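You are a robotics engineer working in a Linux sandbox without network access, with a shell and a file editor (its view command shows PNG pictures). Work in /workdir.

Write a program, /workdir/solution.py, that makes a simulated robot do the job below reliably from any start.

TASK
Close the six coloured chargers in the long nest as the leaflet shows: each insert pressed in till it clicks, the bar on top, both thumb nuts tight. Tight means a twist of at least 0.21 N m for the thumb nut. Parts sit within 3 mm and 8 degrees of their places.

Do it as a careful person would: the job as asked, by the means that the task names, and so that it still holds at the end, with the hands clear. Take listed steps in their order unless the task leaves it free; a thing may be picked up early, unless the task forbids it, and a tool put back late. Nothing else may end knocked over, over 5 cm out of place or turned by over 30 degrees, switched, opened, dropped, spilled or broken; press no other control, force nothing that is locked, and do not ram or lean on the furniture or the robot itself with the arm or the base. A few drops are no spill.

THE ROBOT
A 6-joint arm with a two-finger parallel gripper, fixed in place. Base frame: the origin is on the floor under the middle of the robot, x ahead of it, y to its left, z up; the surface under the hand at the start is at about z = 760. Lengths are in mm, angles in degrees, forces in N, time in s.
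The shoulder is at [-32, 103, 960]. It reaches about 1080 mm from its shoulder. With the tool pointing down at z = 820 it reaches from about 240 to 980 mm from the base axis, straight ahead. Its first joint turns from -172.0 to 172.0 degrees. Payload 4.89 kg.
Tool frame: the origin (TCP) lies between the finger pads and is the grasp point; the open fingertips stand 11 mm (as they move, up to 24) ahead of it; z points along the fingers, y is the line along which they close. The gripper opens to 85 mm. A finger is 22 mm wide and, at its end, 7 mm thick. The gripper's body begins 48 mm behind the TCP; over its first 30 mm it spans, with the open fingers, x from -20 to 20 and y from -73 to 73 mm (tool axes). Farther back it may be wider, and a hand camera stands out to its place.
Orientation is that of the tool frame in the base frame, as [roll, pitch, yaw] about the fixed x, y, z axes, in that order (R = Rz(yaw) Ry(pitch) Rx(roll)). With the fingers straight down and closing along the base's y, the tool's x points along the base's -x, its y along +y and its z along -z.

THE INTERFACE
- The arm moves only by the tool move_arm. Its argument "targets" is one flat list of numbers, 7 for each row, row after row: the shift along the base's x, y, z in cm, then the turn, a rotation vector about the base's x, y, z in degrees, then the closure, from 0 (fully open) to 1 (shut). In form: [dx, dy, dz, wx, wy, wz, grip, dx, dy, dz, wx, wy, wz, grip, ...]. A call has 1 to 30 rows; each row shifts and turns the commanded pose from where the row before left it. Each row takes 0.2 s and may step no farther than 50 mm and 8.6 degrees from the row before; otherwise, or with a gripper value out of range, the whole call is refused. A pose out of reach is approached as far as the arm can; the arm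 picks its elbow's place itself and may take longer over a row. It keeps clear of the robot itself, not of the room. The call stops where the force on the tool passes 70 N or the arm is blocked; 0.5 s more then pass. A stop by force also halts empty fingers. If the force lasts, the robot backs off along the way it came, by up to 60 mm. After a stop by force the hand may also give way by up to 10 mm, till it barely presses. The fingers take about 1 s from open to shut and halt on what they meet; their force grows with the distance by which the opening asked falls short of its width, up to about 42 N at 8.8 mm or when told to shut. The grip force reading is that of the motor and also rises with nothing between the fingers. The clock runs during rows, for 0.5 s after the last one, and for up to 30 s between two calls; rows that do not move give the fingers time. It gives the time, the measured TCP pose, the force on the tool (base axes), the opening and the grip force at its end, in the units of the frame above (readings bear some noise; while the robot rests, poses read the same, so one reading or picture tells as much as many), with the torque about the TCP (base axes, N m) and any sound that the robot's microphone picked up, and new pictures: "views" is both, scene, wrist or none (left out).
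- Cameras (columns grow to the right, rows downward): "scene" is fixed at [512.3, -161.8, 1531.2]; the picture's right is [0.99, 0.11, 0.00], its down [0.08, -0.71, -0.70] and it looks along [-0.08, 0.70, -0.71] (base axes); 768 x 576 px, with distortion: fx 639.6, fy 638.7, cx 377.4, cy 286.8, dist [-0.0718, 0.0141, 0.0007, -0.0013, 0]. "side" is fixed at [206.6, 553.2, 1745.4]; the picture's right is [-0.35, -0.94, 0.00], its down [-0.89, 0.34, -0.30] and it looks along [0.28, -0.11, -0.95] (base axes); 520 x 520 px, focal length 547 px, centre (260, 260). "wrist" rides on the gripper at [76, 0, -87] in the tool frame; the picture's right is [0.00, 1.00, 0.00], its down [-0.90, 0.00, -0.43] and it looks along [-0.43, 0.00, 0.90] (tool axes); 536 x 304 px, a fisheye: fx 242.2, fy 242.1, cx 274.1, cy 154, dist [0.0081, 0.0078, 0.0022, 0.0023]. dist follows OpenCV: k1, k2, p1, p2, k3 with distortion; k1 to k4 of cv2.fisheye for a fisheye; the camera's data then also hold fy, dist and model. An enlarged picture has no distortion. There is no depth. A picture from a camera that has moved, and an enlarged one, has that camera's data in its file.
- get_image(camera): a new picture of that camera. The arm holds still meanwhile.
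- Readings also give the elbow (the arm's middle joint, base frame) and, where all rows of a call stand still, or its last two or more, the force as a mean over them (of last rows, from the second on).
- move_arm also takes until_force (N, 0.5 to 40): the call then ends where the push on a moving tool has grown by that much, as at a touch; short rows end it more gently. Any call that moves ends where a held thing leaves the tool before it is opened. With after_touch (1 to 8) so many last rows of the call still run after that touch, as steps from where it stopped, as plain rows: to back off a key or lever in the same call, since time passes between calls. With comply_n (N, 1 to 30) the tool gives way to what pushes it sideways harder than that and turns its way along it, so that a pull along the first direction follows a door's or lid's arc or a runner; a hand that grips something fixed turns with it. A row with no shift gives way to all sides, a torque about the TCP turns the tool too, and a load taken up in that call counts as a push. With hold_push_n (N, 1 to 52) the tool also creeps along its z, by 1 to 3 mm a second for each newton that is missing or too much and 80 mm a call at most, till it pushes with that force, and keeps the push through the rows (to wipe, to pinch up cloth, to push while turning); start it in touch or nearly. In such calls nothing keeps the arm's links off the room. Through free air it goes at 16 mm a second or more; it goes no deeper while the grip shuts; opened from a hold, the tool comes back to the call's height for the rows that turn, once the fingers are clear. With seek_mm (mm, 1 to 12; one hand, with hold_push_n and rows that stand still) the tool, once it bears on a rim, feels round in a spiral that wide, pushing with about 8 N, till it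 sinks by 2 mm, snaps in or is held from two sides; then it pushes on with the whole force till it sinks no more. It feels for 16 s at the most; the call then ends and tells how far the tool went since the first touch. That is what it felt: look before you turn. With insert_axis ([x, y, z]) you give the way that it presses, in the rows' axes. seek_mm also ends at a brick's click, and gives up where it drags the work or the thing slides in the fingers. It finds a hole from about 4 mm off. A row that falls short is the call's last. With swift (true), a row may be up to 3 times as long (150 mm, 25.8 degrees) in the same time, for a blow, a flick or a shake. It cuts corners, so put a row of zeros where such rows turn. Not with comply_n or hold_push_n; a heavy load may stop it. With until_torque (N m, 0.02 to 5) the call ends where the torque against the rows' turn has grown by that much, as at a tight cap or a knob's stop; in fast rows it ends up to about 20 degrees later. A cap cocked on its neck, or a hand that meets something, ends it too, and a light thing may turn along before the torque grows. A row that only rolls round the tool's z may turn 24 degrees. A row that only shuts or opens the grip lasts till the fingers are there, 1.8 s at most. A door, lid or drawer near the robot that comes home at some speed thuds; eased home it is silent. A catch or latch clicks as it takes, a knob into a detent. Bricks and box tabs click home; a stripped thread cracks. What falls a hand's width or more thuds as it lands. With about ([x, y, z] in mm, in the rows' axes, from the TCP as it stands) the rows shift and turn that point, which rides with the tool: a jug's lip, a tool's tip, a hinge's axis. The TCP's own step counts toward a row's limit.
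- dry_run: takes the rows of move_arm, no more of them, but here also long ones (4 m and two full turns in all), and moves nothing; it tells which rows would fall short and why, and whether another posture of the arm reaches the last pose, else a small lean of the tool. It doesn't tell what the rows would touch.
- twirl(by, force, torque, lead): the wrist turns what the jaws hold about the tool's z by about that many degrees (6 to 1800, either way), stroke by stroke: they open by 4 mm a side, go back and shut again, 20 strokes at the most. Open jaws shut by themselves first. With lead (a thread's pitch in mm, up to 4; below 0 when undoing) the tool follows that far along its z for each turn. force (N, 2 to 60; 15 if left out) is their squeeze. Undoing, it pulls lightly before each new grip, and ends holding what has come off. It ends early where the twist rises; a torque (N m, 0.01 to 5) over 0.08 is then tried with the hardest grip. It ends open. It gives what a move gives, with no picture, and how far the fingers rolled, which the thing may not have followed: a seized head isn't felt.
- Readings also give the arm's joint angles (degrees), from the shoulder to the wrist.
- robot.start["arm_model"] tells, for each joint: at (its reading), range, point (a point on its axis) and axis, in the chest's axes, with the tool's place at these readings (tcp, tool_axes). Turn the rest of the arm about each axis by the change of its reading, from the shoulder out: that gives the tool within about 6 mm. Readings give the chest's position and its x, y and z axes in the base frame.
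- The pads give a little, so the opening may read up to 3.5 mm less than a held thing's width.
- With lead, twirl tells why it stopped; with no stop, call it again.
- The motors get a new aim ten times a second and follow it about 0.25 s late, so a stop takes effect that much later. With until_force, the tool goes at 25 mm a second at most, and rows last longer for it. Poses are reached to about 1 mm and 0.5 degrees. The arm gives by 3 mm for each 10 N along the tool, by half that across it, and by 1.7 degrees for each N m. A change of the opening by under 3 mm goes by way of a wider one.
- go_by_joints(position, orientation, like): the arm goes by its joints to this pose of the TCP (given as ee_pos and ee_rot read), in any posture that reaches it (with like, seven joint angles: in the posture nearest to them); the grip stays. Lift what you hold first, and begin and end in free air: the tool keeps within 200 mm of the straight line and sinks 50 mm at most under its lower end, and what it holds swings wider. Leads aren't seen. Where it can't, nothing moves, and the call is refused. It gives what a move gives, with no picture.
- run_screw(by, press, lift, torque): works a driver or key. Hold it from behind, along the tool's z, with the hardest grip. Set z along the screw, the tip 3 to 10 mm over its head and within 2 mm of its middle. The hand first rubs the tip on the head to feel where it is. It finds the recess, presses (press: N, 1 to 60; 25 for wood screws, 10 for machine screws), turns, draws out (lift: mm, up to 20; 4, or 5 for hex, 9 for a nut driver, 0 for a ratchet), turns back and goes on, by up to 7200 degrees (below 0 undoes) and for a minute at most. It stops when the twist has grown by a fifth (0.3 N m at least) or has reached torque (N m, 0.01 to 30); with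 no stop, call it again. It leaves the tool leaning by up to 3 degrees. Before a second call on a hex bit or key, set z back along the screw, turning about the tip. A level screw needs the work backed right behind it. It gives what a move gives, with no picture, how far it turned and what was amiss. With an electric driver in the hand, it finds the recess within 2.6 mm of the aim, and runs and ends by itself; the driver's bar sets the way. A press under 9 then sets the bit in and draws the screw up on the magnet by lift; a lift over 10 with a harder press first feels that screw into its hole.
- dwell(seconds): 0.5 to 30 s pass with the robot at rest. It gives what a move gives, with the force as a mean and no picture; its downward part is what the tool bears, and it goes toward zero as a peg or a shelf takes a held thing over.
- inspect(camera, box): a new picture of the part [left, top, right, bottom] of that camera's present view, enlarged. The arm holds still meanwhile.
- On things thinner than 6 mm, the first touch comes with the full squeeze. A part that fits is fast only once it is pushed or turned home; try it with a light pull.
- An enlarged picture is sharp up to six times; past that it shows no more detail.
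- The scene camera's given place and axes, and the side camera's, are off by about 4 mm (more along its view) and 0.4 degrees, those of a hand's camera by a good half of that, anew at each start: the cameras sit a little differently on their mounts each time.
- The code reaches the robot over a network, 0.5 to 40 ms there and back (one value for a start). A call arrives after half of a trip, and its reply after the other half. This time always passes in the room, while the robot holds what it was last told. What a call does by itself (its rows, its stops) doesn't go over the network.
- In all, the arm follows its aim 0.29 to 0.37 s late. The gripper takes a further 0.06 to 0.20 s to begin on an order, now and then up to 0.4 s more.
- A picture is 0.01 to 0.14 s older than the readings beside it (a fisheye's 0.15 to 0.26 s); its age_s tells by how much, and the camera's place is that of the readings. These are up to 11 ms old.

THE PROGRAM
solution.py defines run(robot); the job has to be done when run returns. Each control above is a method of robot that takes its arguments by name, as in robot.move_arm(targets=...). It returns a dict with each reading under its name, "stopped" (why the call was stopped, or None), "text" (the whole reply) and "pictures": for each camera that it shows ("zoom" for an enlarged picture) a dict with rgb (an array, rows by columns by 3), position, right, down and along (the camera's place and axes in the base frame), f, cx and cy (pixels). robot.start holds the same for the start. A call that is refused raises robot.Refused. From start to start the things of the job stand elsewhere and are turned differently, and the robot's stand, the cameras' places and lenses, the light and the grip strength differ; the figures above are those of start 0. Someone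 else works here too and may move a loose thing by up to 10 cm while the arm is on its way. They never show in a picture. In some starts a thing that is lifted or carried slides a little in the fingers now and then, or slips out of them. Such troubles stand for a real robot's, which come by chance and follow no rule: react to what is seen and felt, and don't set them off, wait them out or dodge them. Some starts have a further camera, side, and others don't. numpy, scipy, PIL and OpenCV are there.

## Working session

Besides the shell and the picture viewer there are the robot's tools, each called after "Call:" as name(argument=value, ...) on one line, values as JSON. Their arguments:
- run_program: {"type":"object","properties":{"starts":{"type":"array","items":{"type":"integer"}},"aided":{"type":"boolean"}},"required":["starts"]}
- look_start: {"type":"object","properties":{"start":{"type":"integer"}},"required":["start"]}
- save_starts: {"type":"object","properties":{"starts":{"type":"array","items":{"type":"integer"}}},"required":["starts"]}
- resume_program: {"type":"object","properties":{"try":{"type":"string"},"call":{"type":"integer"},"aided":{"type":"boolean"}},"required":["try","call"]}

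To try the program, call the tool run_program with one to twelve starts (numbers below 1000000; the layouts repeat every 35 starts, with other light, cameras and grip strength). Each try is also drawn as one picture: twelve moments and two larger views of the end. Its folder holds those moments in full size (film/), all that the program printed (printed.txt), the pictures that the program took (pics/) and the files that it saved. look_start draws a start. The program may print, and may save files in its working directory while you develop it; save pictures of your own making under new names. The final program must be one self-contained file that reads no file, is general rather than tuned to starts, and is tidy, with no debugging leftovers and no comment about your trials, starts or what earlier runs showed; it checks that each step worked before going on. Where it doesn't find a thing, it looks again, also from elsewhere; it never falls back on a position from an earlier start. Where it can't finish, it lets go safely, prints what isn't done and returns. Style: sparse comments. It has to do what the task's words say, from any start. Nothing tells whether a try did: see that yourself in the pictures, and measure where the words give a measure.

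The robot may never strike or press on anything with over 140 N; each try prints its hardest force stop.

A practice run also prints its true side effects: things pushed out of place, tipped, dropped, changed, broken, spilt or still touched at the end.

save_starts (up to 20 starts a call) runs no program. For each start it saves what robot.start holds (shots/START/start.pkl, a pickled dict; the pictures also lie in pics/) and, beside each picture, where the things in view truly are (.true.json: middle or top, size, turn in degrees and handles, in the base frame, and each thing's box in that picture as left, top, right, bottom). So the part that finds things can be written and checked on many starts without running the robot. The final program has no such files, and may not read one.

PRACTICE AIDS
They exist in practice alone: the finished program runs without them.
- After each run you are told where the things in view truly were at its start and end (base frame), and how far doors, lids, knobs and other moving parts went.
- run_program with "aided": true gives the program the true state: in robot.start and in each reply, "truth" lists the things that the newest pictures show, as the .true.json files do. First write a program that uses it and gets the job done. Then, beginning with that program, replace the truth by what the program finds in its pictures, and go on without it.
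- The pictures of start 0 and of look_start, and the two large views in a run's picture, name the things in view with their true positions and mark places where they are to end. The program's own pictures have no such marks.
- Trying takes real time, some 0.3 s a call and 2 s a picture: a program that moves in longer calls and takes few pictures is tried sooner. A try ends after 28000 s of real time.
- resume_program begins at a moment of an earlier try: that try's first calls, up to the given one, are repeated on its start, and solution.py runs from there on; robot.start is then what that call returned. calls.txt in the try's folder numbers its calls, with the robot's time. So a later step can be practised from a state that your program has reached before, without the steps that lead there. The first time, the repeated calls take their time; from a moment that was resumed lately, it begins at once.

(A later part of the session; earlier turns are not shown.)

Call:
run_program(starts=[20,21,22,23,24,25,26,27])

```text
start 20: the program ran to its end; ended at 1165 s after 625 calls; force stops 0; side effects: none; picture: runs/038_start20/film.png
truly, at the start (base frame, mm): closing nest middle [557.0, 489.0, 806.0], turned -43.0 degrees; blue casing middle [651.0, 593.0, 793.0], turned 45.0 degrees; red casing middle [767.0, 740.0, 788.0], turned -172.0 degrees; yellow casing middle [585.0, 658.0, 793.0], turned 45.0 degrees; yellow casing middle [683.0, 560.0, 793.0], turned 45.0 degrees; blue casing middle [482.0, 884.0, 788.0], turned 45.0 degrees; red casing middle [618.0, 625.0, 793.0], turned 45.0 degrees; clamp bar middle [695.0, 735.0, 792.0], turned -45.0 degrees; power insert middle [567.0, 769.0, 789.0], turned 45.0 degrees; power insert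 middle [744.0, 497.0, 767.0], turned 51.0 degrees; power insert middle [688.0, 821.0, 767.0], turned -139.0 degrees; power insert middle [665.0, 672.0, 789.0], turned 45.0 degrees; power insert middle [697.0, 639.0, 789.0], turned 45.0 degrees; power insert middle [503.0, 631.0, 767.0], turned -83.0 degrees; thumb nut middle [515.0, 775.0, 793.0], turned -45.0 degrees; thumb nut middle [735.0, 554.0, 793.0], turned -45.0 degrees
truly, at the end (base frame, mm): closing nest middle [557.0, 489.0, 806.0], turned -43.0 degrees; blue casing middle [488.0, 555.0, 796.0], turned 48.0 degrees; red casing middle [627.0, 425.0, 796.0], turned 47.0 degrees; yellow casing middle [572.0, 477.0, 796.0], turned 47.0 degrees; yellow casing middle [544.0, 503.0, 796.0], turned 47.0 degrees; blue casing middle [599.0, 451.0, 796.0], turned -133.0 degrees; red casing middle [516.0, 529.0, 796.0], turned 47.0 degrees; clamp bar middle [713.0, 752.0, 792.0], turned -45.0 degrees; power insert middle [572.0, 477.0, 808.0], turned 47.0 degrees; power insert middle [627.0, 425.0, 808.0], turned 47.0 degrees; power insert middle [488.0, 555.0, 808.0], turned 48.0 degrees; power insert middle [516.0, 529.0, 808.0], turned 47.0 degrees; power insert middle [544.0, 503.0, 808.0], turned 47.0 degrees; power insert middle [599.0, 451.0, 808.0], turned 46.0 degrees; thumb nut middle [532.0, 791.0, 793.0], turned -45.0 degrees; thumb nut middle [753.0, 573.0, 793.0], turned -45.0 degrees
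Looking again: the insert is no longer there
Looking again: the bar was not gripped
Looking again: no bar was found that can be taken
Looking again: the bar was not gripped
Looking again: no bar was found that can be taken
Looking again: no bar was found that can be taken
Looking again: no bar was found that can be taken
Looking again: no bar was found that can be taken
Looking again: no bar was found that can be taken
Not done: bar, thumb nut 1, thumb nut 2

start 21: the program ran to its end; ended at 1423 s after 587 calls; force stops 0; side effects: none; picture: runs/038_start21/film.png
truly, at the start (base frame, mm): closing nest middle [562.0, 398.0, 806.0], turned -50.0 degrees; blue casing middle [580.0, 518.0, 788.0], turned -70.0 degrees; red casing middle [591.0, 581.0, 793.0], turned 45.0 degrees; yellow casing middle [656.0, 516.0, 793.0], turned 45.0 degrees; yellow casing middle [754.0, 419.0, 793.0], turned 45.0 degrees; blue casing middle [555.0, 710.0, 788.0], turned -47.0 degrees; red casing middle [689.0, 484.0, 793.0], turned 45.0 degrees; clamp bar middle [725.0, 618.0, 794.0], turned 138.0 degrees; power insert middle [774.0, 662.0, 767.0], turned 143.0 degrees; power insert middle [670.0, 595.0, 789.0], turned 45.0 degrees; power insert middle [703.0, 563.0, 789.0], turned 45.0 degrees; power insert middle [735.0, 530.0, 789.0], turned 45.0 degrees; power insert middle [798.0, 326.0, 767.0], turned -111.0 degrees; power insert middle [800.0, 465.0, 789.0], turned 45.0 degrees; thumb nut middle [585.0, 634.0, 793.0], turned -45.0 degrees; thumb nut middle [779.0, 377.0, 796.0], turned -125.0 degrees
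truly, at the end (base frame, mm): closing nest middle [562.0, 398.0, 806.0], turned -50.0 degrees; blue casing middle [501.0, 471.0, 796.0], turned -140.0 degrees; red casing middle [525.0, 442.0, 796.0], turned 42.0 degrees; yellow casing middle [575.0, 384.0, 796.0], turned 41.0 degrees; yellow casing middle [550.0, 413.0, 796.0], turned 40.0 degrees; blue casing middle [600.0, 354.0, 796.0], turned -140.0 degrees; red casing middle [623.0, 326.0, 796.0], turned 40.0 degrees; clamp bar middle [562.0, 398.0, 835.0], turned -50.0 degrees; power insert middle [600.0, 354.0, 808.0], turned 39.0 degrees; power insert middle [575.0, 384.0, 808.0], turned 40.0 degrees; power insert middle [525.0, 442.0, 808.0], turned 40.0 degrees; power insert middle [623.0, 326.0, 808.0], turned 41.0 degrees; power insert middle [501.0, 471.0, 808.0], turned 41.0 degrees; power insert middle [550.0, 413.0, 808.0], turned 41.0 degrees; thumb nut middle [470.0, 506.0, 849.0], turned 100.0 degrees; thumb nut middle [654.0, 289.0, 849.0], turned 31.0 degrees
Looking again: stopped in row 9: the held thing left the tool; the commanded pose is now the measured one
Looking again: the fingers met something above the red casing
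Looking again: stopped in row 9: the held thing left the tool; the commanded pose is now the measured one
Looking again: stopped in row 2: the held thing left the tool; the commanded pose is now the measured one
Done: six chargers closed and clamped.

start 22: the program ran to its end; ended at 1527 s after 545 calls; force stops 0; side effects: none; picture: runs/038_start22/film.png
truly, at the start (base frame, mm): closing nest middle [457.0, 359.0, 806.0], turned -27.0 degrees; blue casing middle [544.0, 486.0, 793.0], turned 45.0 degrees; red casing middle [414.0, 617.0, 793.0], turned 45.0 degrees; yellow casing middle [479.0, 552.0, 793.0], turned 45.0 degrees; yellow casing middle [577.0, 454.0, 793.0], turned 45.0 degrees; blue casing middle [329.0, 610.0, 788.0], turned 161.0 degrees; red casing middle [377.0, 784.0, 788.0], turned 94.0 degrees; clamp bar middle [589.0, 629.0, 792.0], turned -45.0 degrees; power insert middle [349.0, 545.0, 767.0], turned 17.0 degrees; power insert middle [494.0, 631.0, 789.0], turned 45.0 degrees; power insert middle [624.0, 666.0, 779.0], turned -77.0 degrees; power insert middle [572.0, 740.0, 767.0], turned -104.0 degrees; power insert middle [591.0, 533.0, 789.0], turned 45.0 degrees; power insert middle [622.0, 376.0, 767.0], turned -107.0 degrees; thumb nut middle [409.0, 669.0, 793.0], turned -45.0 degrees; thumb nut middle [639.0, 487.0, 796.0], turned 126.0 degrees
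truly, at the end (base frame, mm): closing nest middle [457.0, 359.0, 806.0], turned -26.0 degrees; blue casing middle [372.0, 402.0, 796.0], turned 63.0 degrees; red casing middle [406.0, 385.0, 796.0], turned 63.0 degrees; yellow casing middle [473.0, 351.0, 796.0], turned 64.0 degrees; yellow casing middle [440.0, 367.0, 796.0], turned 64.0 degrees; blue casing middle [508.0, 333.0, 796.0], turned 63.0 degrees; red casing middle [541.0, 317.0, 796.0], turned 64.0 degrees; clamp bar middle [457.0, 359.0, 835.0], turned 154.0 degrees; power insert middle [508.0, 333.0, 808.0], turned 62.0 degrees; power insert middle [406.0, 385.0, 808.0], turned 64.0 degrees; power insert middle [473.0, 351.0, 808.0], turned 64.0 degrees; power insert middle [541.0, 317.0, 808.0], turned 64.0 degrees; power insert middle [440.0, 367.0, 808.0], turned 64.0 degrees; power insert middle [372.0, 402.0, 808.0], turned 62.0 degrees; thumb nut middle [584.0, 296.0, 849.0], turned -119.0 degrees; thumb nut middle [330.0, 422.0, 849.0], turned -60.0 degrees
Looking again: no insert was found that can be taken
Looking again: no insert was found that can be taken
Done: six chargers closed and clamped.

start 23: the program ran to its end; ended at 1095 s after 401 calls; force stops 0; side effects: none; picture: runs/038_start23/film.png
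truly, at the start (base frame, mm): closing nest middle [484.0, 416.0, 806.0], turned -35.0 degrees; blue casing middle [615.0, 486.0, 793.0], turned 45.0 degrees; red casing middle [775.0, 588.0, 788.0], turned 6.0 degrees; yellow casing middle [550.0, 552.0, 793.0], turned 45.0 degrees; yellow casing middle [648.0, 454.0, 793.0], turned 45.0 degrees; blue casing middle [518.0, 584.0, 793.0], turned 45.0 degrees; red casing middle [709.0, 318.0, 788.0], turned 34.0 degrees; clamp bar middle [660.0, 629.0, 792.0], turned -45.0 degrees; power insert middle [498.0, 744.0, 767.0], turned 154.0 degrees; power insert middle [564.0, 631.0, 789.0], turned 45.0 degrees; power insert middle [597.0, 598.0, 789.0], turned 45.0 degrees; power insert middle [643.0, 718.0, 779.0], turned 5.0 degrees; power insert middle [662.0, 533.0, 789.0], turned 45.0 degrees; power insert middle [695.0, 679.0, 767.0], turned 148.0 degrees; thumb nut middle [496.0, 675.0, 796.0], turned -176.0 degrees; thumb nut middle [700.0, 448.0, 793.0], turned -45.0 degrees
truly, at the end (base frame, mm): closing nest middle [484.0, 416.0, 806.0], turned -35.0 degrees; blue casing middle [531.0, 383.0, 796.0], turned 55.0 degrees; red casing middle [437.0, 449.0, 796.0], turned -126.0 degrees; yellow casing middle [500.0, 406.0, 796.0], turned 55.0 degrees; yellow casing middle [468.0, 427.0, 796.0], turned 56.0 degrees; blue casing middle [406.0, 471.0, 796.0], turned 55.0 degrees; red casing middle [561.0, 362.0, 796.0], turned 56.0 degrees; clamp bar middle [483.0, 417.0, 835.0], turned 145.0 degrees; power insert middle [437.0, 449.0, 808.0], turned 54.0 degrees; power insert middle [500.0, 406.0, 808.0], turned 55.0 degrees; power insert middle [531.0, 383.0, 808.0], turned 55.0 degrees; power insert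 middle [406.0, 471.0, 808.0], turned 55.0 degrees; power insert middle [468.0, 427.0, 808.0], turned 55.0 degrees; power insert middle [561.0, 362.0, 808.0], turned 56.0 degrees; thumb nut middle [367.0, 497.0, 849.0], turned -24.0 degrees; thumb nut middle [600.0, 335.0, 849.0], turned 111.0 degrees
Done: six chargers closed and clamped.

start 24: the program ran to its end; ended at 1184 s after 438 calls; force stops 0; side effects: none; picture: runs/038_start24/film.png
truly, at the start (base frame, mm): closing nest middle [351.0, 537.0, 806.0], turned -25.0 degrees; blue casing middle [544.0, 557.0, 793.0], turned 45.0 degrees; red casing middle [414.0, 687.0, 793.0], turned 45.0 degrees; yellow casing middle [479.0, 622.0, 793.0], turned 45.0 degrees; yellow casing middle [577.0, 525.0, 793.0], turned 45.0 degrees; blue casing middle [447.0, 655.0, 793.0], turned 45.0 degrees; red casing middle [532.0, 367.0, 778.0], turned 62.0 degrees; clamp bar middle [589.0, 699.0, 792.0], turned -45.0 degrees; power insert middle [461.0, 734.0, 789.0], turned 45.0 degrees; power insert middle [494.0, 701.0, 789.0], turned 45.0 degrees; power insert middle [662.0, 704.0, 767.0], turned -154.0 degrees; power insert middle [564.0, 437.0, 767.0], turned -27.0 degrees; power insert middle [625.0, 752.0, 767.0], turned -53.0 degrees; power insert middle [624.0, 571.0, 789.0], turned 45.0 degrees; thumb nut middle [409.0, 740.0, 793.0], turned -45.0 degrees; thumb nut middle [629.0, 519.0, 793.0], turned -45.0 degrees
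truly, at the end (base frame, mm): closing nest middle [351.0, 536.0, 806.0], turned -25.0 degrees; blue casing middle [403.0, 512.0, 796.0], turned 65.0 degrees; red casing middle [299.0, 561.0, 796.0], turned 65.0 degrees; yellow casing middle [368.0, 529.0, 796.0], turned 65.0 degrees; yellow casing middle [334.0, 545.0, 796.0], turned 65.0 degrees; blue casing middle [265.0, 577.0, 796.0], turned 65.0 degrees; red casing middle [437.0, 496.0, 796.0], turned 65.0 degrees; clamp bar middle [351.0, 537.0, 835.0], turned 155.0 degrees; power insert middle [368.0, 529.0, 808.0], turned 65.0 degrees; power insert middle [334.0, 545.0, 808.0], turned 64.0 degrees; power insert middle [299.0, 561.0, 808.0], turned 65.0 degrees; power insert middle [265.0, 577.0, 808.0], turned 66.0 degrees; power insert middle [437.0, 496.0, 808.0], turned 66.0 degrees; power insert middle [403.0, 512.0, 808.0], turned 65.0 degrees; thumb nut middle [480.0, 476.0, 849.0], turned -122.0 degrees; thumb nut middle [223.0, 597.0, 849.0], turned -122.0 degrees
Done: six chargers closed and clamped.

start 25: the program ran to its end; ended at 2417 s after 881 calls; force stops 0; side effects: none; picture: runs/038_start25/film.png
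truly, at the start (base frame, mm): closing nest middle [563.0, 403.0, 806.0], turned 134.0 degrees; blue casing middle [844.0, 591.0, 788.0], turned -13.0 degrees; red casing middle [556.0, 617.0, 793.0], turned 45.0 degrees; yellow casing middle [621.0, 552.0, 793.0], turned 45.0 degrees; yellow casing middle [718.0, 454.0, 793.0], turned 45.0 degrees; blue casing middle [562.0, 734.0, 788.0], turned -121.0 degrees; red casing middle [653.0, 519.0, 793.0], turned 45.0 degrees; clamp bar middle [730.0, 629.0, 792.0], turned -45.0 degrees; power insert middle [766.0, 670.0, 767.0], turned -148.0 degrees; power insert middle [635.0, 631.0, 789.0], turned 45.0 degrees; power insert middle [738.0, 713.0, 767.0], turned -41.0 degrees; power insert middle [761.0, 362.0, 767.0], turned 39.0 degrees; power insert middle [733.0, 533.0, 789.0], turned 45.0 degrees; power insert middle [794.0, 660.0, 774.0], turned 23.0 degrees; thumb nut middle [550.0, 669.0, 793.0], turned -45.0 degrees; thumb nut middle [771.0, 448.0, 793.0], turned -45.0 degrees
truly, at the end (base frame, mm): closing nest middle [563.0, 403.0, 806.0], turned 134.0 degrees; blue casing middle [630.0, 335.0, 796.0], turned -136.0 degrees; red casing middle [603.0, 363.0, 796.0], turned -135.0 degrees; yellow casing middle [550.0, 417.0, 796.0], turned -136.0 degrees; yellow casing middle [577.0, 390.0, 796.0], turned -137.0 degrees; blue casing middle [523.0, 443.0, 796.0], turned -135.0 degrees; red casing middle [498.0, 471.0, 796.0], turned 45.0 degrees; clamp bar middle [564.0, 403.0, 835.0], turned -46.0 degrees; power insert middle [498.0, 471.0, 808.0], turned -135.0 degrees; power insert middle [603.0, 363.0, 808.0], turned -136.0 degrees; power insert middle [577.0, 390.0, 808.0], turned -137.0 degrees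; power insert middle [550.0, 417.0, 808.0], turned -134.0 degrees; power insert middle [630.0, 335.0, 808.0], turned -136.0 degrees; power insert middle [523.0, 443.0, 808.0], turned -136.0 degrees; thumb nut middle [662.0, 301.0, 849.0], turned -85.0 degrees; thumb nut middle [464.0, 504.0, 849.0], turned -76.0 degrees
Looking again: the blue casing has turned in the fingers
Looking again: the fingers met something above the insert
Looking again: the fingers met something above the insert
Looking again: the fingers met something above the insert
Looking again: the fingers met something above the insert
Looking again: the fingers met something above the insert
Looking again: the insert was not gripped
Done: six chargers closed and clamped.

start 26: the program ran to its end; ended at 1199 s after 434 calls; force stops 0; side effects: none; picture: runs/038_start26/film.png
truly, at the start (base frame, mm): closing nest middle [494.0, 437.0, 806.0], turned 136.0 degrees; blue casing middle [638.0, 403.0, 788.0], turned -50.0 degrees; red casing middle [480.0, 589.0, 793.0], turned 57.0 degrees; yellow casing middle [557.0, 539.0, 793.0], turned 57.0 degrees; yellow casing middle [673.0, 464.0, 793.0], turned 57.0 degrees; blue casing middle [338.0, 663.0, 788.0], turned 128.0 degrees; red casing middle [596.0, 514.0, 793.0], turned 57.0 degrees; clamp bar middle [648.0, 637.0, 792.0], turned -33.0 degrees; power insert middle [450.0, 758.0, 767.0], turned -116.0 degrees; power insert middle [676.0, 688.0, 767.0], turned 69.0 degrees; power insert middle [593.0, 594.0, 789.0], turned 57.0 degrees; power insert middle [632.0, 569.0, 789.0], turned 57.0 degrees; power insert middle [640.0, 722.0, 767.0], turned -55.0 degrees; power insert middle [709.0, 385.0, 767.0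], turned -89.0 degrees; thumb nut middle [464.0, 639.0, 793.0], turned -33.0 degrees; thumb nut middle [655.0, 525.0, 796.0], turned 71.0 degrees
truly, at the end (base frame, mm): closing nest middle [494.0, 437.0, 806.0], turned 136.0 degrees; blue casing middle [561.0, 370.0, 796.0], turned 46.0 degrees; red casing middle [535.0, 397.0, 796.0], turned -134.0 degrees; yellow casing middle [479.0, 449.0, 796.0], turned -133.0 degrees; yellow casing middle [507.0, 422.0, 796.0], turned -134.0 degrees; blue casing middle [452.0, 475.0, 796.0], turned -134.0 degrees; red casing middle [424.0, 501.0, 796.0], turned -134.0 degrees; clamp bar middle [493.0, 436.0, 835.0], turned -44.0 degrees; power insert middle [561.0, 370.0, 808.0], turned -133.0 degrees; power insert middle [452.0, 475.0, 808.0], turned -135.0 degrees; power insert middle [479.0, 449.0, 808.0], turned -134.0 degrees; power insert middle [507.0, 422.0, 808.0], turned -135.0 degrees; power insert middle [424.0, 501.0, 808.0], turned -134.0 degrees; power insert middle [535.0, 397.0, 808.0], turned -134.0 degrees; thumb nut middle [391.0, 535.0, 849.0], turned -67.0 degrees; thumb nut middle [596.0, 338.0, 849.0], turned 172.0 degrees
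Done: six chargers closed and clamped.

start 27: the program ran to its end; ended at 1247 s after 459 calls; force stops 0; side effects: none; picture: runs/038_start27/film.png
truly, at the start (base frame, mm): closing nest middle [505.0, 386.0, 806.0], turned 149.0 degrees; blue casing middle [651.0, 451.0, 793.0], turned 45.0 degrees; red casing middle [520.0, 581.0, 793.0], turned 45.0 degrees; yellow casing middle [585.0, 516.0, 793.0], turned 45.0 degrees; yellow casing middle [683.0, 419.0, 793.0], turned 45.0 degrees; blue casing middle [553.0, 549.0, 793.0], turned 45.0 degrees; red casing middle [709.0, 276.0, 788.0], turned 138.0 degrees; clamp bar middle [695.0, 593.0, 792.0], turned -45.0 degrees; power insert middle [603.0, 752.0, 779.0], turned 128.0 degrees; power insert middle [600.0, 595.0, 789.0], turned 45.0 degrees; power insert middle [727.0, 646.0, 767.0], turned 162.0 degrees; power insert middle [801.0, 564.0, 779.0], turned 149.0 degrees; power insert middle [697.0, 498.0, 789.0], turned 45.0 degrees; power insert middle [730.0, 465.0, 789.0], turned 45.0 degrees; thumb nut middle [556.0, 660.0, 796.0], turned 171.0 degrees; thumb nut middle [735.0, 413.0, 793.0], turned -45.0 degrees
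truly, at the end (base frame, mm): closing nest middle [505.0, 385.0, 806.0], turned 149.0 degrees; blue casing middle [455.0, 414.0, 796.0], turned -122.0 degrees; red casing middle [553.0, 356.0, 796.0], turned -123.0 degrees; yellow casing middle [488.0, 397.0, 796.0], turned -121.0 degrees; yellow casing middle [521.0, 377.0, 796.0], turned -121.0 degrees; blue casing middle [586.0, 337.0, 796.0], turned -119.0 degrees; red casing middle [424.0, 436.0, 796.0], turned -122.0 degrees; clamp bar middle [504.0, 385.0, 835.0], turned -31.0 degrees; power insert middle [586.0, 337.0, 808.0], turned -122.0 degrees; power insert middle [455.0, 414.0, 808.0], turned -121.0 degrees; power insert middle [553.0, 356.0, 808.0], turned -122.0 degrees; power insert middle [521.0, 377.0, 808.0], turned -121.0 degrees; power insert middle [488.0, 397.0, 808.0], turned -121.0 degrees; power insert middle [424.0, 436.0, 808.0], turned -121.0 degrees; thumb nut middle [626.0, 311.0, 849.0], turned 155.0 degrees; thumb nut middle [383.0, 459.0, 849.0], turned 100.0 degrees
Done: six chargers closed and clamped.
```

```bash
cd /workdir; ls runs/038_start20 runs/038_start20/film; ls runs/038_start20/pics | wc -l; ls runs/038_start20/pics | sed -n '100,108p'; wc -l runs/038_start20/calls.txt; sed -n '380,386p' runs/038_start20/calls.txt | cut -c1-250
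```

```text
runs/038_start20:
calls.txt
film
film.png
pics
printed.txt
solution.py

runs/038_start20/film:
00_0s.png
01_61s.png
02_103s.png
03_129s.png
04_186s.png
05_267s.png
06_368s.png
07_519s.png
08_716s.png
09_850s.png
10_1016s.png
11_1165s.png
446
191_zoom.png
198_zoom.json
198_zoom.png
208_zoom.json
208_zoom.png
211_zoom.json
211_zoom.png
213_zoom.json
213_zoom.png
625 runs/038_start20/calls.txt
380 740.4 s move_arm
381 740.4 s inspect
382 742.9 s move_arm
383 742.9 s inspect
384 745.8 s move_arm
385 745.9 s inspect
386 748.0 s move_arm
```

View /workdir/runs/038_start20/film.png

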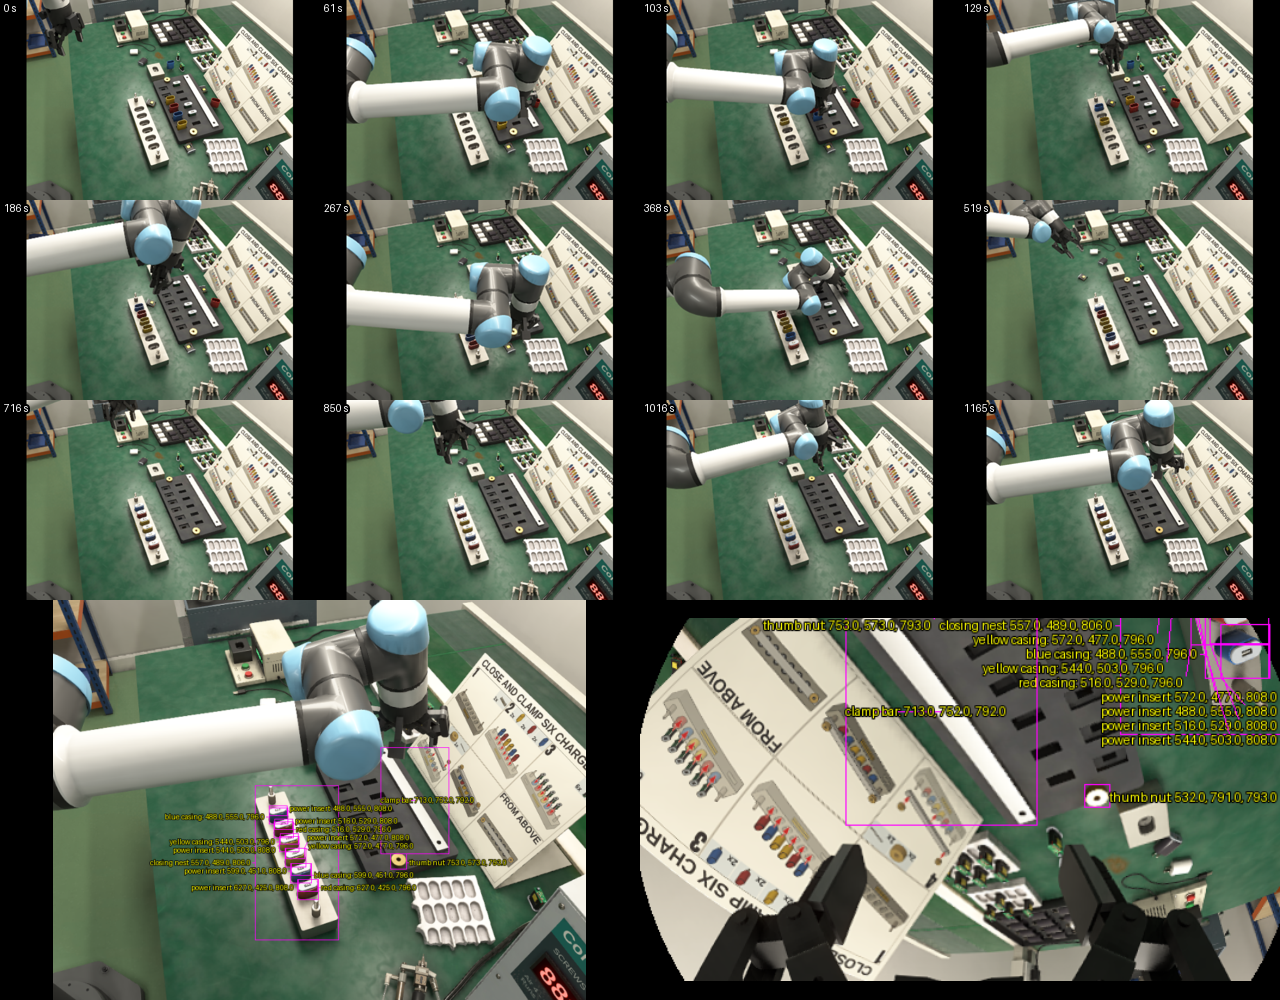

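```bash
cd /workdir; ls; wc -l src/*; cat src/i_job.py
```

```text
dev
pics
runs
shots
solution.py
src
start0
  107 src/a_head.py
  135 src/b_arm.py
  336 src/c_view.py
  196 src/d_fit.py
  125 src/e_find.py
   88 src/f_space.py
  161 src/g_grasp.py
  210 src/h_cell.py
  383 src/i_job.py
 1741 total
# ---------------------------------------------------------------- the job

SEARCH = [(0, 0), (0, 0), (2, 0), (-2, 0), (0, 1.5), (0, -1.5), (4, 0), (-4, 0)]
TORQUE, PITCH = 0.3, 1.25


class Seat:
    """A place in the nest, and the heights over it at which a part enters, is surely in, and may be let go."""

    def __init__(self, name, shape, x, z, heights):
        self.name, self.shape, self.x, self.z = name, shape, x, z
        self.entry, self.begun, self.allowance = heights


STEPS = [[Seat(f'{colour} casing {k + 1}', CASINGS[colour], POCKETS[k], 24, (33, 10, 3.5))
          for k, colour in enumerate(ORDER)],
         [Seat(f'insert {k + 1}', INSERT, x, 27, (37, 25, 21)) for k, x in enumerate(POCKETS)],
         [Seat('bar', BAR, 0, 40, (24, 22, 3.5))],
         [Seat(f'thumb nut {k + 1}', NUT, x, 56, (13, 0, 8.5)) for k, x in enumerate((-STUD, STUD))]]


class Job(Cell):
    def __init__(self, robot):
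        super().__init__(robot)
        self.failures = []

    def failed(self, part):
        """The sides by which the part could not be taken where it is; None where it was not even tried."""
        return [sides for spot, sides in self.failures if norm(spot - part.middle) < 12]

    def open_seats(self):
        return [seat for step in STEPS for seat in step if seat not in self.fitted]

    def targets(self, seat):
        """The poses in which a part is right in its seat."""
        pose = self.nest.pose @ shift(seat.x, 0, seat.z)
        if seat.shape is INSERT:
            casing = self.fitted[STEPS[0][STEPS[1].index(seat)]].pose
            across = pose @ rot('z', 90)
            return [flat(*place(casing)[:2], pose[2, 3], heading(axis(across, 'x')) + skew_of(inv(across) @ casing))]
        turns = {BAR: (0, 180), NUT: range(0, 360, 30)}.get(seat.shape, (90, -90))
        return [pose @ rot('z', turn) for turn in turns]

    def sits(self, part, seat):
        error = inv(self.targets(seat)[0]) @ part.pose
        return (norm(place(error)[:2]) < 3.5 and -4 < error[2, 3] < seat.allowance
                and angle(axis(error, 'z'), UP) < 9 and (part.shape is NUT or abs(skew_of(error)) < 9))

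    def pick(self, part, grasp, views):
        """Takes the part after a last look at it, and lifts it clear."""
        arm, others = self.arm, self.things(part)
        self.failures.append((part.middle, grasp.sides))
        arm.ask(grasp.opening)
        self.travel(arm.eased(backed_off(grasp.pose, HOVER)), rest=2)
        view = self.zoom(part.middle, 80 if part.shape is BAR else 36)
        before = part.pose
        fit(part, views + [view], others, (1, 1, 1, 1, 1, 1), reaches=(2.5, 1.3))
        note('last look', rating(part, [view], others), place(part.pose) - place(before), views=[view], things=[part])
        if rating(part, [view], others) < 0.1:
            raise Trouble(f'the {part.shape.name} is no longer there')
        goal = frame(apply(part.pose, grasp.sides.contact) - apply(before, grasp.sides.contact)) @ grasp.pose
        if arm.feel(arm.eased(backed_off(goal, HOVER - 9)), 5) or arm.feel(goal, 5, 4):
            if arm.pose[2, 3] > goal[2, 3] + 2.5:
                raise Trouble(f'the fingers met something above the {part.shape.name}')
            arm.move(raised(arm.aim, 0.6))
        arm.grip(0)
        if abs(arm.opening - grasp.sides.width) > (2.5 if grasp.sides.exact else 4.5):
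            arm.grip(grasp.opening)
            raise Trouble(f'the {part.shape.name} was not gripped')
        self.failures = [(spot, sides) for spot, sides in self.failures if norm(spot - part.middle) > 12]
        self.loose.remove(part)
        self.held = Thing(part.shape, grasp.held(part, arm.pose))
        note('gripped', place(arm.pose) - place(goal), arm.opening)
        stopped = arm.move(backed_off(arm.aim, HOVER), step=14)
        if stopped:
            raise Trouble(stopped)

    def check_grip(self, grasp):
        if abs(self.arm.opening - grasp.sides.width) > 4.5:
            raise Trouble(f'the {self.held.shape.name} has slipped')

    def measure_hold(self, grasp):
        """Corrects the part's pose in the hand from a picture; returns whether it has slid."""
        self.check_grip(grasp)
        tool, shape = self.arm.pose, self.held.shape
        view = self.zoom(apply(tool @ self.held.pose, shape.middle / 2), 70 if shape is BAR else 38)
        seen = seen_in_hand(Thing(shape, tool @ self.held.pose), grasp.sides, tool, view)
        note('hold', rating(seen, [view]), apply(inv(tool), apply(seen.pose, grasp.sides.contact)) - apply(self.held.pose, grasp.sides.contact), turn_of(inv(tool) @ seen.pose @ inv(self.held.pose)), views=[view], things=[seen])
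        before, self.held.pose = self.held.corners, inv(tool) @ seen.pose
        return norm(self.held.corners - before).max() > 2

    def let_go(self, opening):
        self.arm.grip(opening)
        self.held = None
        self.arm.move(backed_off(self.arm.aim, 40), step=20)

    def put(self, grasp, seat, target):
        """Lowers the held part into its seat, trying beside it where it catches."""
        arm, above = self.arm, seat.entry + 11
        self.travel(raised(target @ inv(self.held.pose), above), rest=2)
        offsets = itertools.cycle(SEARCH)
        for _ in range(11):
            if self.measure_hold(grasp):
                offsets = itertools.cycle(SEARCH[1:])
            along, across = next(offsets)
            if seat.shape is NUT:
                target = frame(place(target)) @ rot('z', heading(axis(arm.pose @ self.held.pose, 'x')))
            closing = axis(arm.pose, 'y')
            goal = frame(along * np.cross(closing, UP) + across * closing) @ target @ inv(self.held.pose)
            if not np.isfinite(grasp.sides.landing(goal[None], self.relief(), arm, seat.allowance + 3, margin=0)[0]):
                raise Trouble(f'the {seat.shape.name} has turned in the fingers')
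            arm.move(raised(goal, above))
            arm.feel(raised(goal, seat.entry + 2), 3, 2)
            for force in (3, 8):
                arm.feel(raised(goal, -3), force)
                height = (arm.pose @ self.held.pose)[2, 3] - target[2, 3]
                note('lowered', (along, across), force, height, (place(arm.pose) - place(goal))[:2])
                if not seat.allowance < height < seat.begun:
                    break
            self.check_grip(grasp)
            if height < seat.allowance or (seat.shape is NUT and height < seat.entry + 1 and self.on_stud()):
                return self.let_go(grasp.sides.width + RELEASE)
            arm.move(raised(goal, above), step=15, rest=2)
        raise Trouble(f'the {seat.name} does not go in')

    def on_stud(self):
        """Feels round with the nut until the stud holds it from the sides."""
        felt = self.arm.send([self.arm.aim] * 2, hold_push_n=5, seek_mm=5, insert_axis=[0, 0, -1])
        self.arm.reset_aim()
        note('seek', felt)
        return 'two sides' in (felt or '')

    def parking_places(self, part, relief):
        """Poses for the part on clear ground, roomiest first, that differ from its own only in place and yaw."""
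        tray = self.tray.pose
        resting = frame(-np.r_[part.middle[:2], part.corners[:, 2].min()]) @ part.pose
        if part.shape is BAR:
            poses = frame(apply(tray, grid([0], span(72, 6), [0]))) @ rot('z', -skew_of(inv(tray) @ resting)) @ resting
            outline = apply(poses, grid(span(160, 8), span(13, 13), [0]))
            return poses[relief.under(outline, 8).max(1) < TRAY_HEIGHT + 3]
        spots = apply(tray, grid(span(270, 30), np.arange(-330, -100, 20), [0]))
        spots[:, 2] = self.bench
        room = sum(relief.under(spots, margin) == 0 for margin in (45, 55, 70, 90))
        order = np.argsort(0.002 * norm(spots - part.middle) - room)
        poses = [frame(spot) @ rot('z', heading(self.arm.base - spot) - heading(axis(resting, 'z')) + turn) @ resting
                 for spot in spots[order][room[order] > 0][:30:6] for turn in (35, -35, 75, -75)]
        return np.reshape(poses, (-1, 4, 4))

    def set_down(self, pose):
        """Rests the held part at the pose, by touch, and lets go."""
        arm, shape = self.arm, self.held.shape
        goal, opening = pose @ inv(self.held.pose), self.arm.opening
        self.travel(arm.eased(raised(goal, 25)))
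        if not arm.feel(raised(goal, -12), 3):
            raise Trouble('there is no ground to set the part on')
        part = Thing(shape, arm.pose @ self.held.pose)
        self.let_go(opening + 10)
        self.loose.append(part)

    def across_nest(self, point):
        """The two poses with the tool straight down at the point and closing along the nest, and their rolls."""
        poses = flat(*point, heading(axis(self.nest.pose, 'x')) + np.array([90, -90])) @ TOOL_DOWN
        return poses, self.arm.posture(poses)[1]

    def fingertips_at(self, point, opening):
        poses, rolls = self.across_nest(point)
        return poses[np.abs(rolls).argmin()] @ shift(z=-tip_ahead(opening))

    def press(self, seat):
        arm = self.arm
        goal = self.fingertips_at(place(self.targets(seat)[0]), 0)
        arm.ask(0)
        self.travel(raised(goal, 24), rest=3)
        for force in (15, 25, 36):
            arm.feel(raised(goal, -16), force)
            height = arm.pose[2, 3] - goal[2, 3]
            note('pressed', force, height, arm.sounds)
            arm.move(raised(goal, 30))
            if height < -4:
                break
            if height < 3 and (force > 30 or any('snap' in sound or 'click' in sound for sound in arm.sounds)):
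                return
        raise Trouble(f'the {seat.name} does not click in')

    def square(self, seat):
        """Straightens a charger that is twisted in its pocket; the insert keeps some play in the casing."""
        arm, right = self.arm, self.nest.pose @ shift(seat.x, 0, seat.z) @ rot('z', 90)
        goal, twists = self.fingertips_at(place(right) - 11 * UP, 20), right @ rot('z', span(9, 3))
        for limit in (4, 7, 7):
            view = self.zoom(place(right), 32)
            cap = best_fit(INSERT, twists, [view], self.things(), (1.5, 1.5, 0, 0, 0, 2), (2.5, 1.2))[1]
            note('square', rating(cap, [view], self.things()), skew_of(inv(right) @ cap.pose), place(inv(right) @ cap.pose), heading(axis(cap.pose, 'x')) % 180, views=[view], things=[cap])
            if abs(skew_of(inv(right) @ cap.pose)) < limit:
                return
            arm.grip(28)
            if not arm.feel(goal, 5):
                arm.grip(0)
                arm.grip(27)
            arm.move(raised(goal, 41), step=20)
        raise Trouble(f'the {seat.name} sits askew')

    def tighten(self, seat):
        """Runs the nut down until the twist is reached, with the fingers low enough to hold it all the way."""
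        arm = self.arm
        goal = self.fingertips_at(place(self.targets(seat)[0]) - 8.5 * UP, 30)
        arm.ask(44)
        self.travel(raised(goal, 28))
        arm.feel(raised(goal, 20), 6)
        for _ in range(6):
            if arm.feel(arm.pose_at(place(goal), -UP, arm.posture(arm.aim)[1]), 6):
                raise Trouble(f'the fingers met the {seat.name}')
            reply = arm.read(self.robot.twirl(by=1500, force=15, torque=TORQUE, lead=PITCH))
            arm.reset_aim()
            arm.ask(max(arm.opening, 44))
            note('twirl', arm.pose[2, 3] - goal[2, 3], reply['stopped'], reply['text'].split('strokes:')[-1][:3].strip())
            if reply['stopped']:
                break
        arm.move(raised(arm.aim, 40))
        if 'torque' not in (reply['stopped'] or ''):
            raise Trouble(f'the {seat.name} is not tight')

    def seen_in_seat(self, seat, views):
        thing = fit(self.fitted[seat], views, self.things(), (1.5, 1.5, 0, 0, 0, 2), reaches=(4, 2))
        note('seat', seat.name, rating(thing, views, self.things()), place(inv(self.nest.pose @ shift(seat.x, 0, seat.z)) @ thing.pose))
        return rating(thing, views, self.things()) > 0.3 and self.sits(thing, seat)

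    def confirm(self):
        """Looks at the nest; forgets what is not in its seat. The nuts are known by their twist."""
        over = apply(self.nest.pose, 25 * UP)
        views = self.looks((over, 165, 300, UP, None, np.clip(self.across_nest(over)[1], -165, 165)))
        if not self.follow_nest(views):
            raise Trouble('the nest has moved')
        parts = {seat: thing for seat, thing in self.fitted.items() if seat.shape is not NUT}
        missing = [seat for seat, thing in parts.items()
                   if not any(other.z > seat.z and covers(parts[other], thing.middle) for other in parts)
                   and not (self.seen_in_seat(seat, views) or self.seen_in_seat(seat, self.close_views(thing)))]
        note('confirm', rating(self.nest, views, self.things()), views=views, things=[self.nest, *self.fitted.values()])
        for seat in missing:
            del self.fitted[seat]
        if missing:
            raise Trouble(f'the {missing[0].name} is not in its seat')

    def finish(self, seat, pose):
        if seat.shape is INSERT:
            self.press(seat)
            self.square(seat)
        elif seat.shape is NUT:
            self.tighten(seat)
        self.fitted[seat] = Rider(seat.shape, pose, self.nest)
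        self.confirm()

    def choices(self, part, seats):
        """The seats for the part that nothing else lies on, each with the poses that are right there."""
        others = [other for other in self.loose if other is not part and other.score > SURE]
        return [(seat, target) for seat in seats if seat.shape is part.shape for target in self.targets(seat)
                if all(norm(other.middle - place(target)) > 32 for other in others)]

    def urgency(self, part):
        """What is on the nest comes first; then what lies on its side, as it cannot be put into every seat."""
        lying = abs(part.pose[2, 2]) < 0.5
        return part.score + (part.score > SURE) * (covers(self.nest, part.middle) + 0.6 * lying) - len(self.failed(part))

    def advance(self, seats):
        """Brings one part into one of the seats, or nearer to it."""
        parts = [part for part in self.loose if any(seat.shape is part.shape for seat in seats)]
        self.arm.sounds.clear()
        stuck = []
        for part in sorted(parts, key=self.urgency, reverse=True):
            likely = part.score > 0.55 and not self.failed(part)
            views = self.study(part)
            if not views:
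                self.loose.remove(part)
                self.failures.append((part.middle, None))
                if likely and part.score < SURE:
                    raise Trouble(f'the {part.shape.name} is not where it was seen')
                continue
            choices = self.choices(part, seats)
            for seat, target in sorted(choices, key=lambda choice: norm(turn_of(inv(choice[1]) @ part.pose))):
                if self.sits(part, seat):
                    self.loose.remove(part)
                    return self.finish(seat, target)
            if self.bring(part, seats, views, self.relief(part)):
                return None
            stuck.append((part, views))
        for part, views in stuck:
            self.look_round(part)
            if any(self.bring(part, seats, views, room) for room in (self.relief(part), self.relief(part).shrunk())):
                return None
            self.failures.append((part.middle, None))
        raise Trouble(f'no {seats[0].shape.name} was found that can be taken')

    def detour(self, part, places, room, relief):
        """The best way to the places by a stop on clear ground, where a part may be turned over: (cost, grasp, stop)."""
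        attitudes, failed, ways = [part.pose], self.failed(part), {}
        if axis(part.pose, 'z')[2] < -0.7:
            attitudes = frame(part.middle) @ rot('x', [90, -90])
        elif part.shape is NUT or failed:
            attitudes += [frame(part.middle), frame(part.middle, 180 * UP)]
        stops = np.concatenate([self.parking_places(Thing(part.shape, pose), relief) for pose in attitudes])
        for grasp in grasps(part, stops, room, relief, self.arm, failed, parking=True):
            if grasp.index not in ways and all(grasp.cost + 5 < cost for cost, _, _ in ways.values()):
                onward = grasps(Thing(part.shape, stops[grasp.index]), places, relief, relief, self.arm)
                rest = onward[0].cost if onward else 500 if failed else np.inf
                ways[grasp.index] = (grasp.cost + rest, grasp, stops[grasp.index])
        return min(ways.values(), key=first, default=(np.inf, None, None))

    def bring(self, part, seats, views, room):
        """Takes the part, clear of `room`, to a seat or to a stop on the way; returns whether there was a grasp."""
        choices, relief = self.choices(part, seats), self.relief(part)
        places = [target for _, target in choices]
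        direct = grasps(part, places, room, relief, self.arm, self.failed(part))
        if not direct or direct[0].cost > 70:
            cost, grasp, stop = self.detour(part, places, room, relief)
            if cost + 20 < (direct[0].cost if direct else np.inf):
                note('park', SIDES[part.shape].index(grasp.sides), grasp.cost, cost, angle(axis(grasp.pose, 'z'), -UP), grasp.opening, place(stop))
                self.pick(part, grasp, views)
                self.set_down(stop)
                return True
        if direct:
            grasp, (seat, target) = direct[0], choices[direct[0].index]
            note('direct', seat.name, SIDES[part.shape].index(grasp.sides), grasp.cost, angle(axis(grasp.pose, 'z'), -UP), grasp.opening)
            self.pick(part, grasp, views)
            self.put(grasp, seat, target)
            self.finish(seat, target)
        return bool(direct)

    def check_nuts(self):
        """Tries the nuts once more, as each may have eased the other."""
        for seat in STEPS[-1]:
            self.finish(seat, self.fitted.pop(seat).pose)

    def free_hand(self):
        """Sets down whatever is still in the fingers, on clear ground if it can, and rises."""
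        arm = self.arm
        arm.move(backed_off(arm.aim, 30), step=15)
        if self.held:
            poses = self.parking_places(Thing(self.held.shape, arm.pose @ self.held.pose), self.relief())
            for pose in poses[arm.reaches(poses @ inv(self.held.pose))][::3]:
                if self.held and arm.opening > 4:
                    with contextlib.suppress(Trouble):
                        self.set_down(pose)
        if self.held and arm.opening > 4:
            arm.feel(raised(arm.aim, self.bench - arm.aim[2, 3]), 3)
            self.let_go(arm.opening + 10)
        self.held = None
        arm.move(raised(arm.aim, max(0.0, self.bench + 190 - arm.aim[2, 3])))

    def run(self):
        self.find_fixtures()
        troubles, progress, lost = 0, 0, True
        for _ in range(90):
            seats = next(filter(None, ([seat for seat in step if seat not in self.fitted] for step in STEPS)), [])
            if troubles > 7:
                break
            try:
                if lost:
                    if troubles:
                        self.free_hand()
                    expected = [(seat.shape, shift(seat.x, 0, seat.z + np.linspace(0, seat.entry, 4)))
                                for seat in seats if seat.shape in (BAR, NUT)]
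                    wanted, due = ({seat.shape for seat in group} for group in (self.open_seats(), seats))
                    self.survey(wanted, due, expected, troubles > 1)
                    lost = False
                if not seats:
                    return self.check_nuts()
                self.advance(seats)
                if len(self.fitted) > progress:
                    troubles, progress = 0, len(self.fitted)
            except Trouble as trouble:
                print('Looking again:', trouble)
                note('TROUBLE', trouble)
                troubles, lost = troubles + 1, True


def run(robot):
    job = Job(robot)
    try:
        job.run()
    except (Trouble, robot.Refused) as trouble:
        print('Stopped:', trouble)
    job.free_hand()
    left = [seat.name for seat in job.open_seats()]
    print('Not done: ' + ', '.join(left) if left else 'Done: six chargers closed and clamped.')
```

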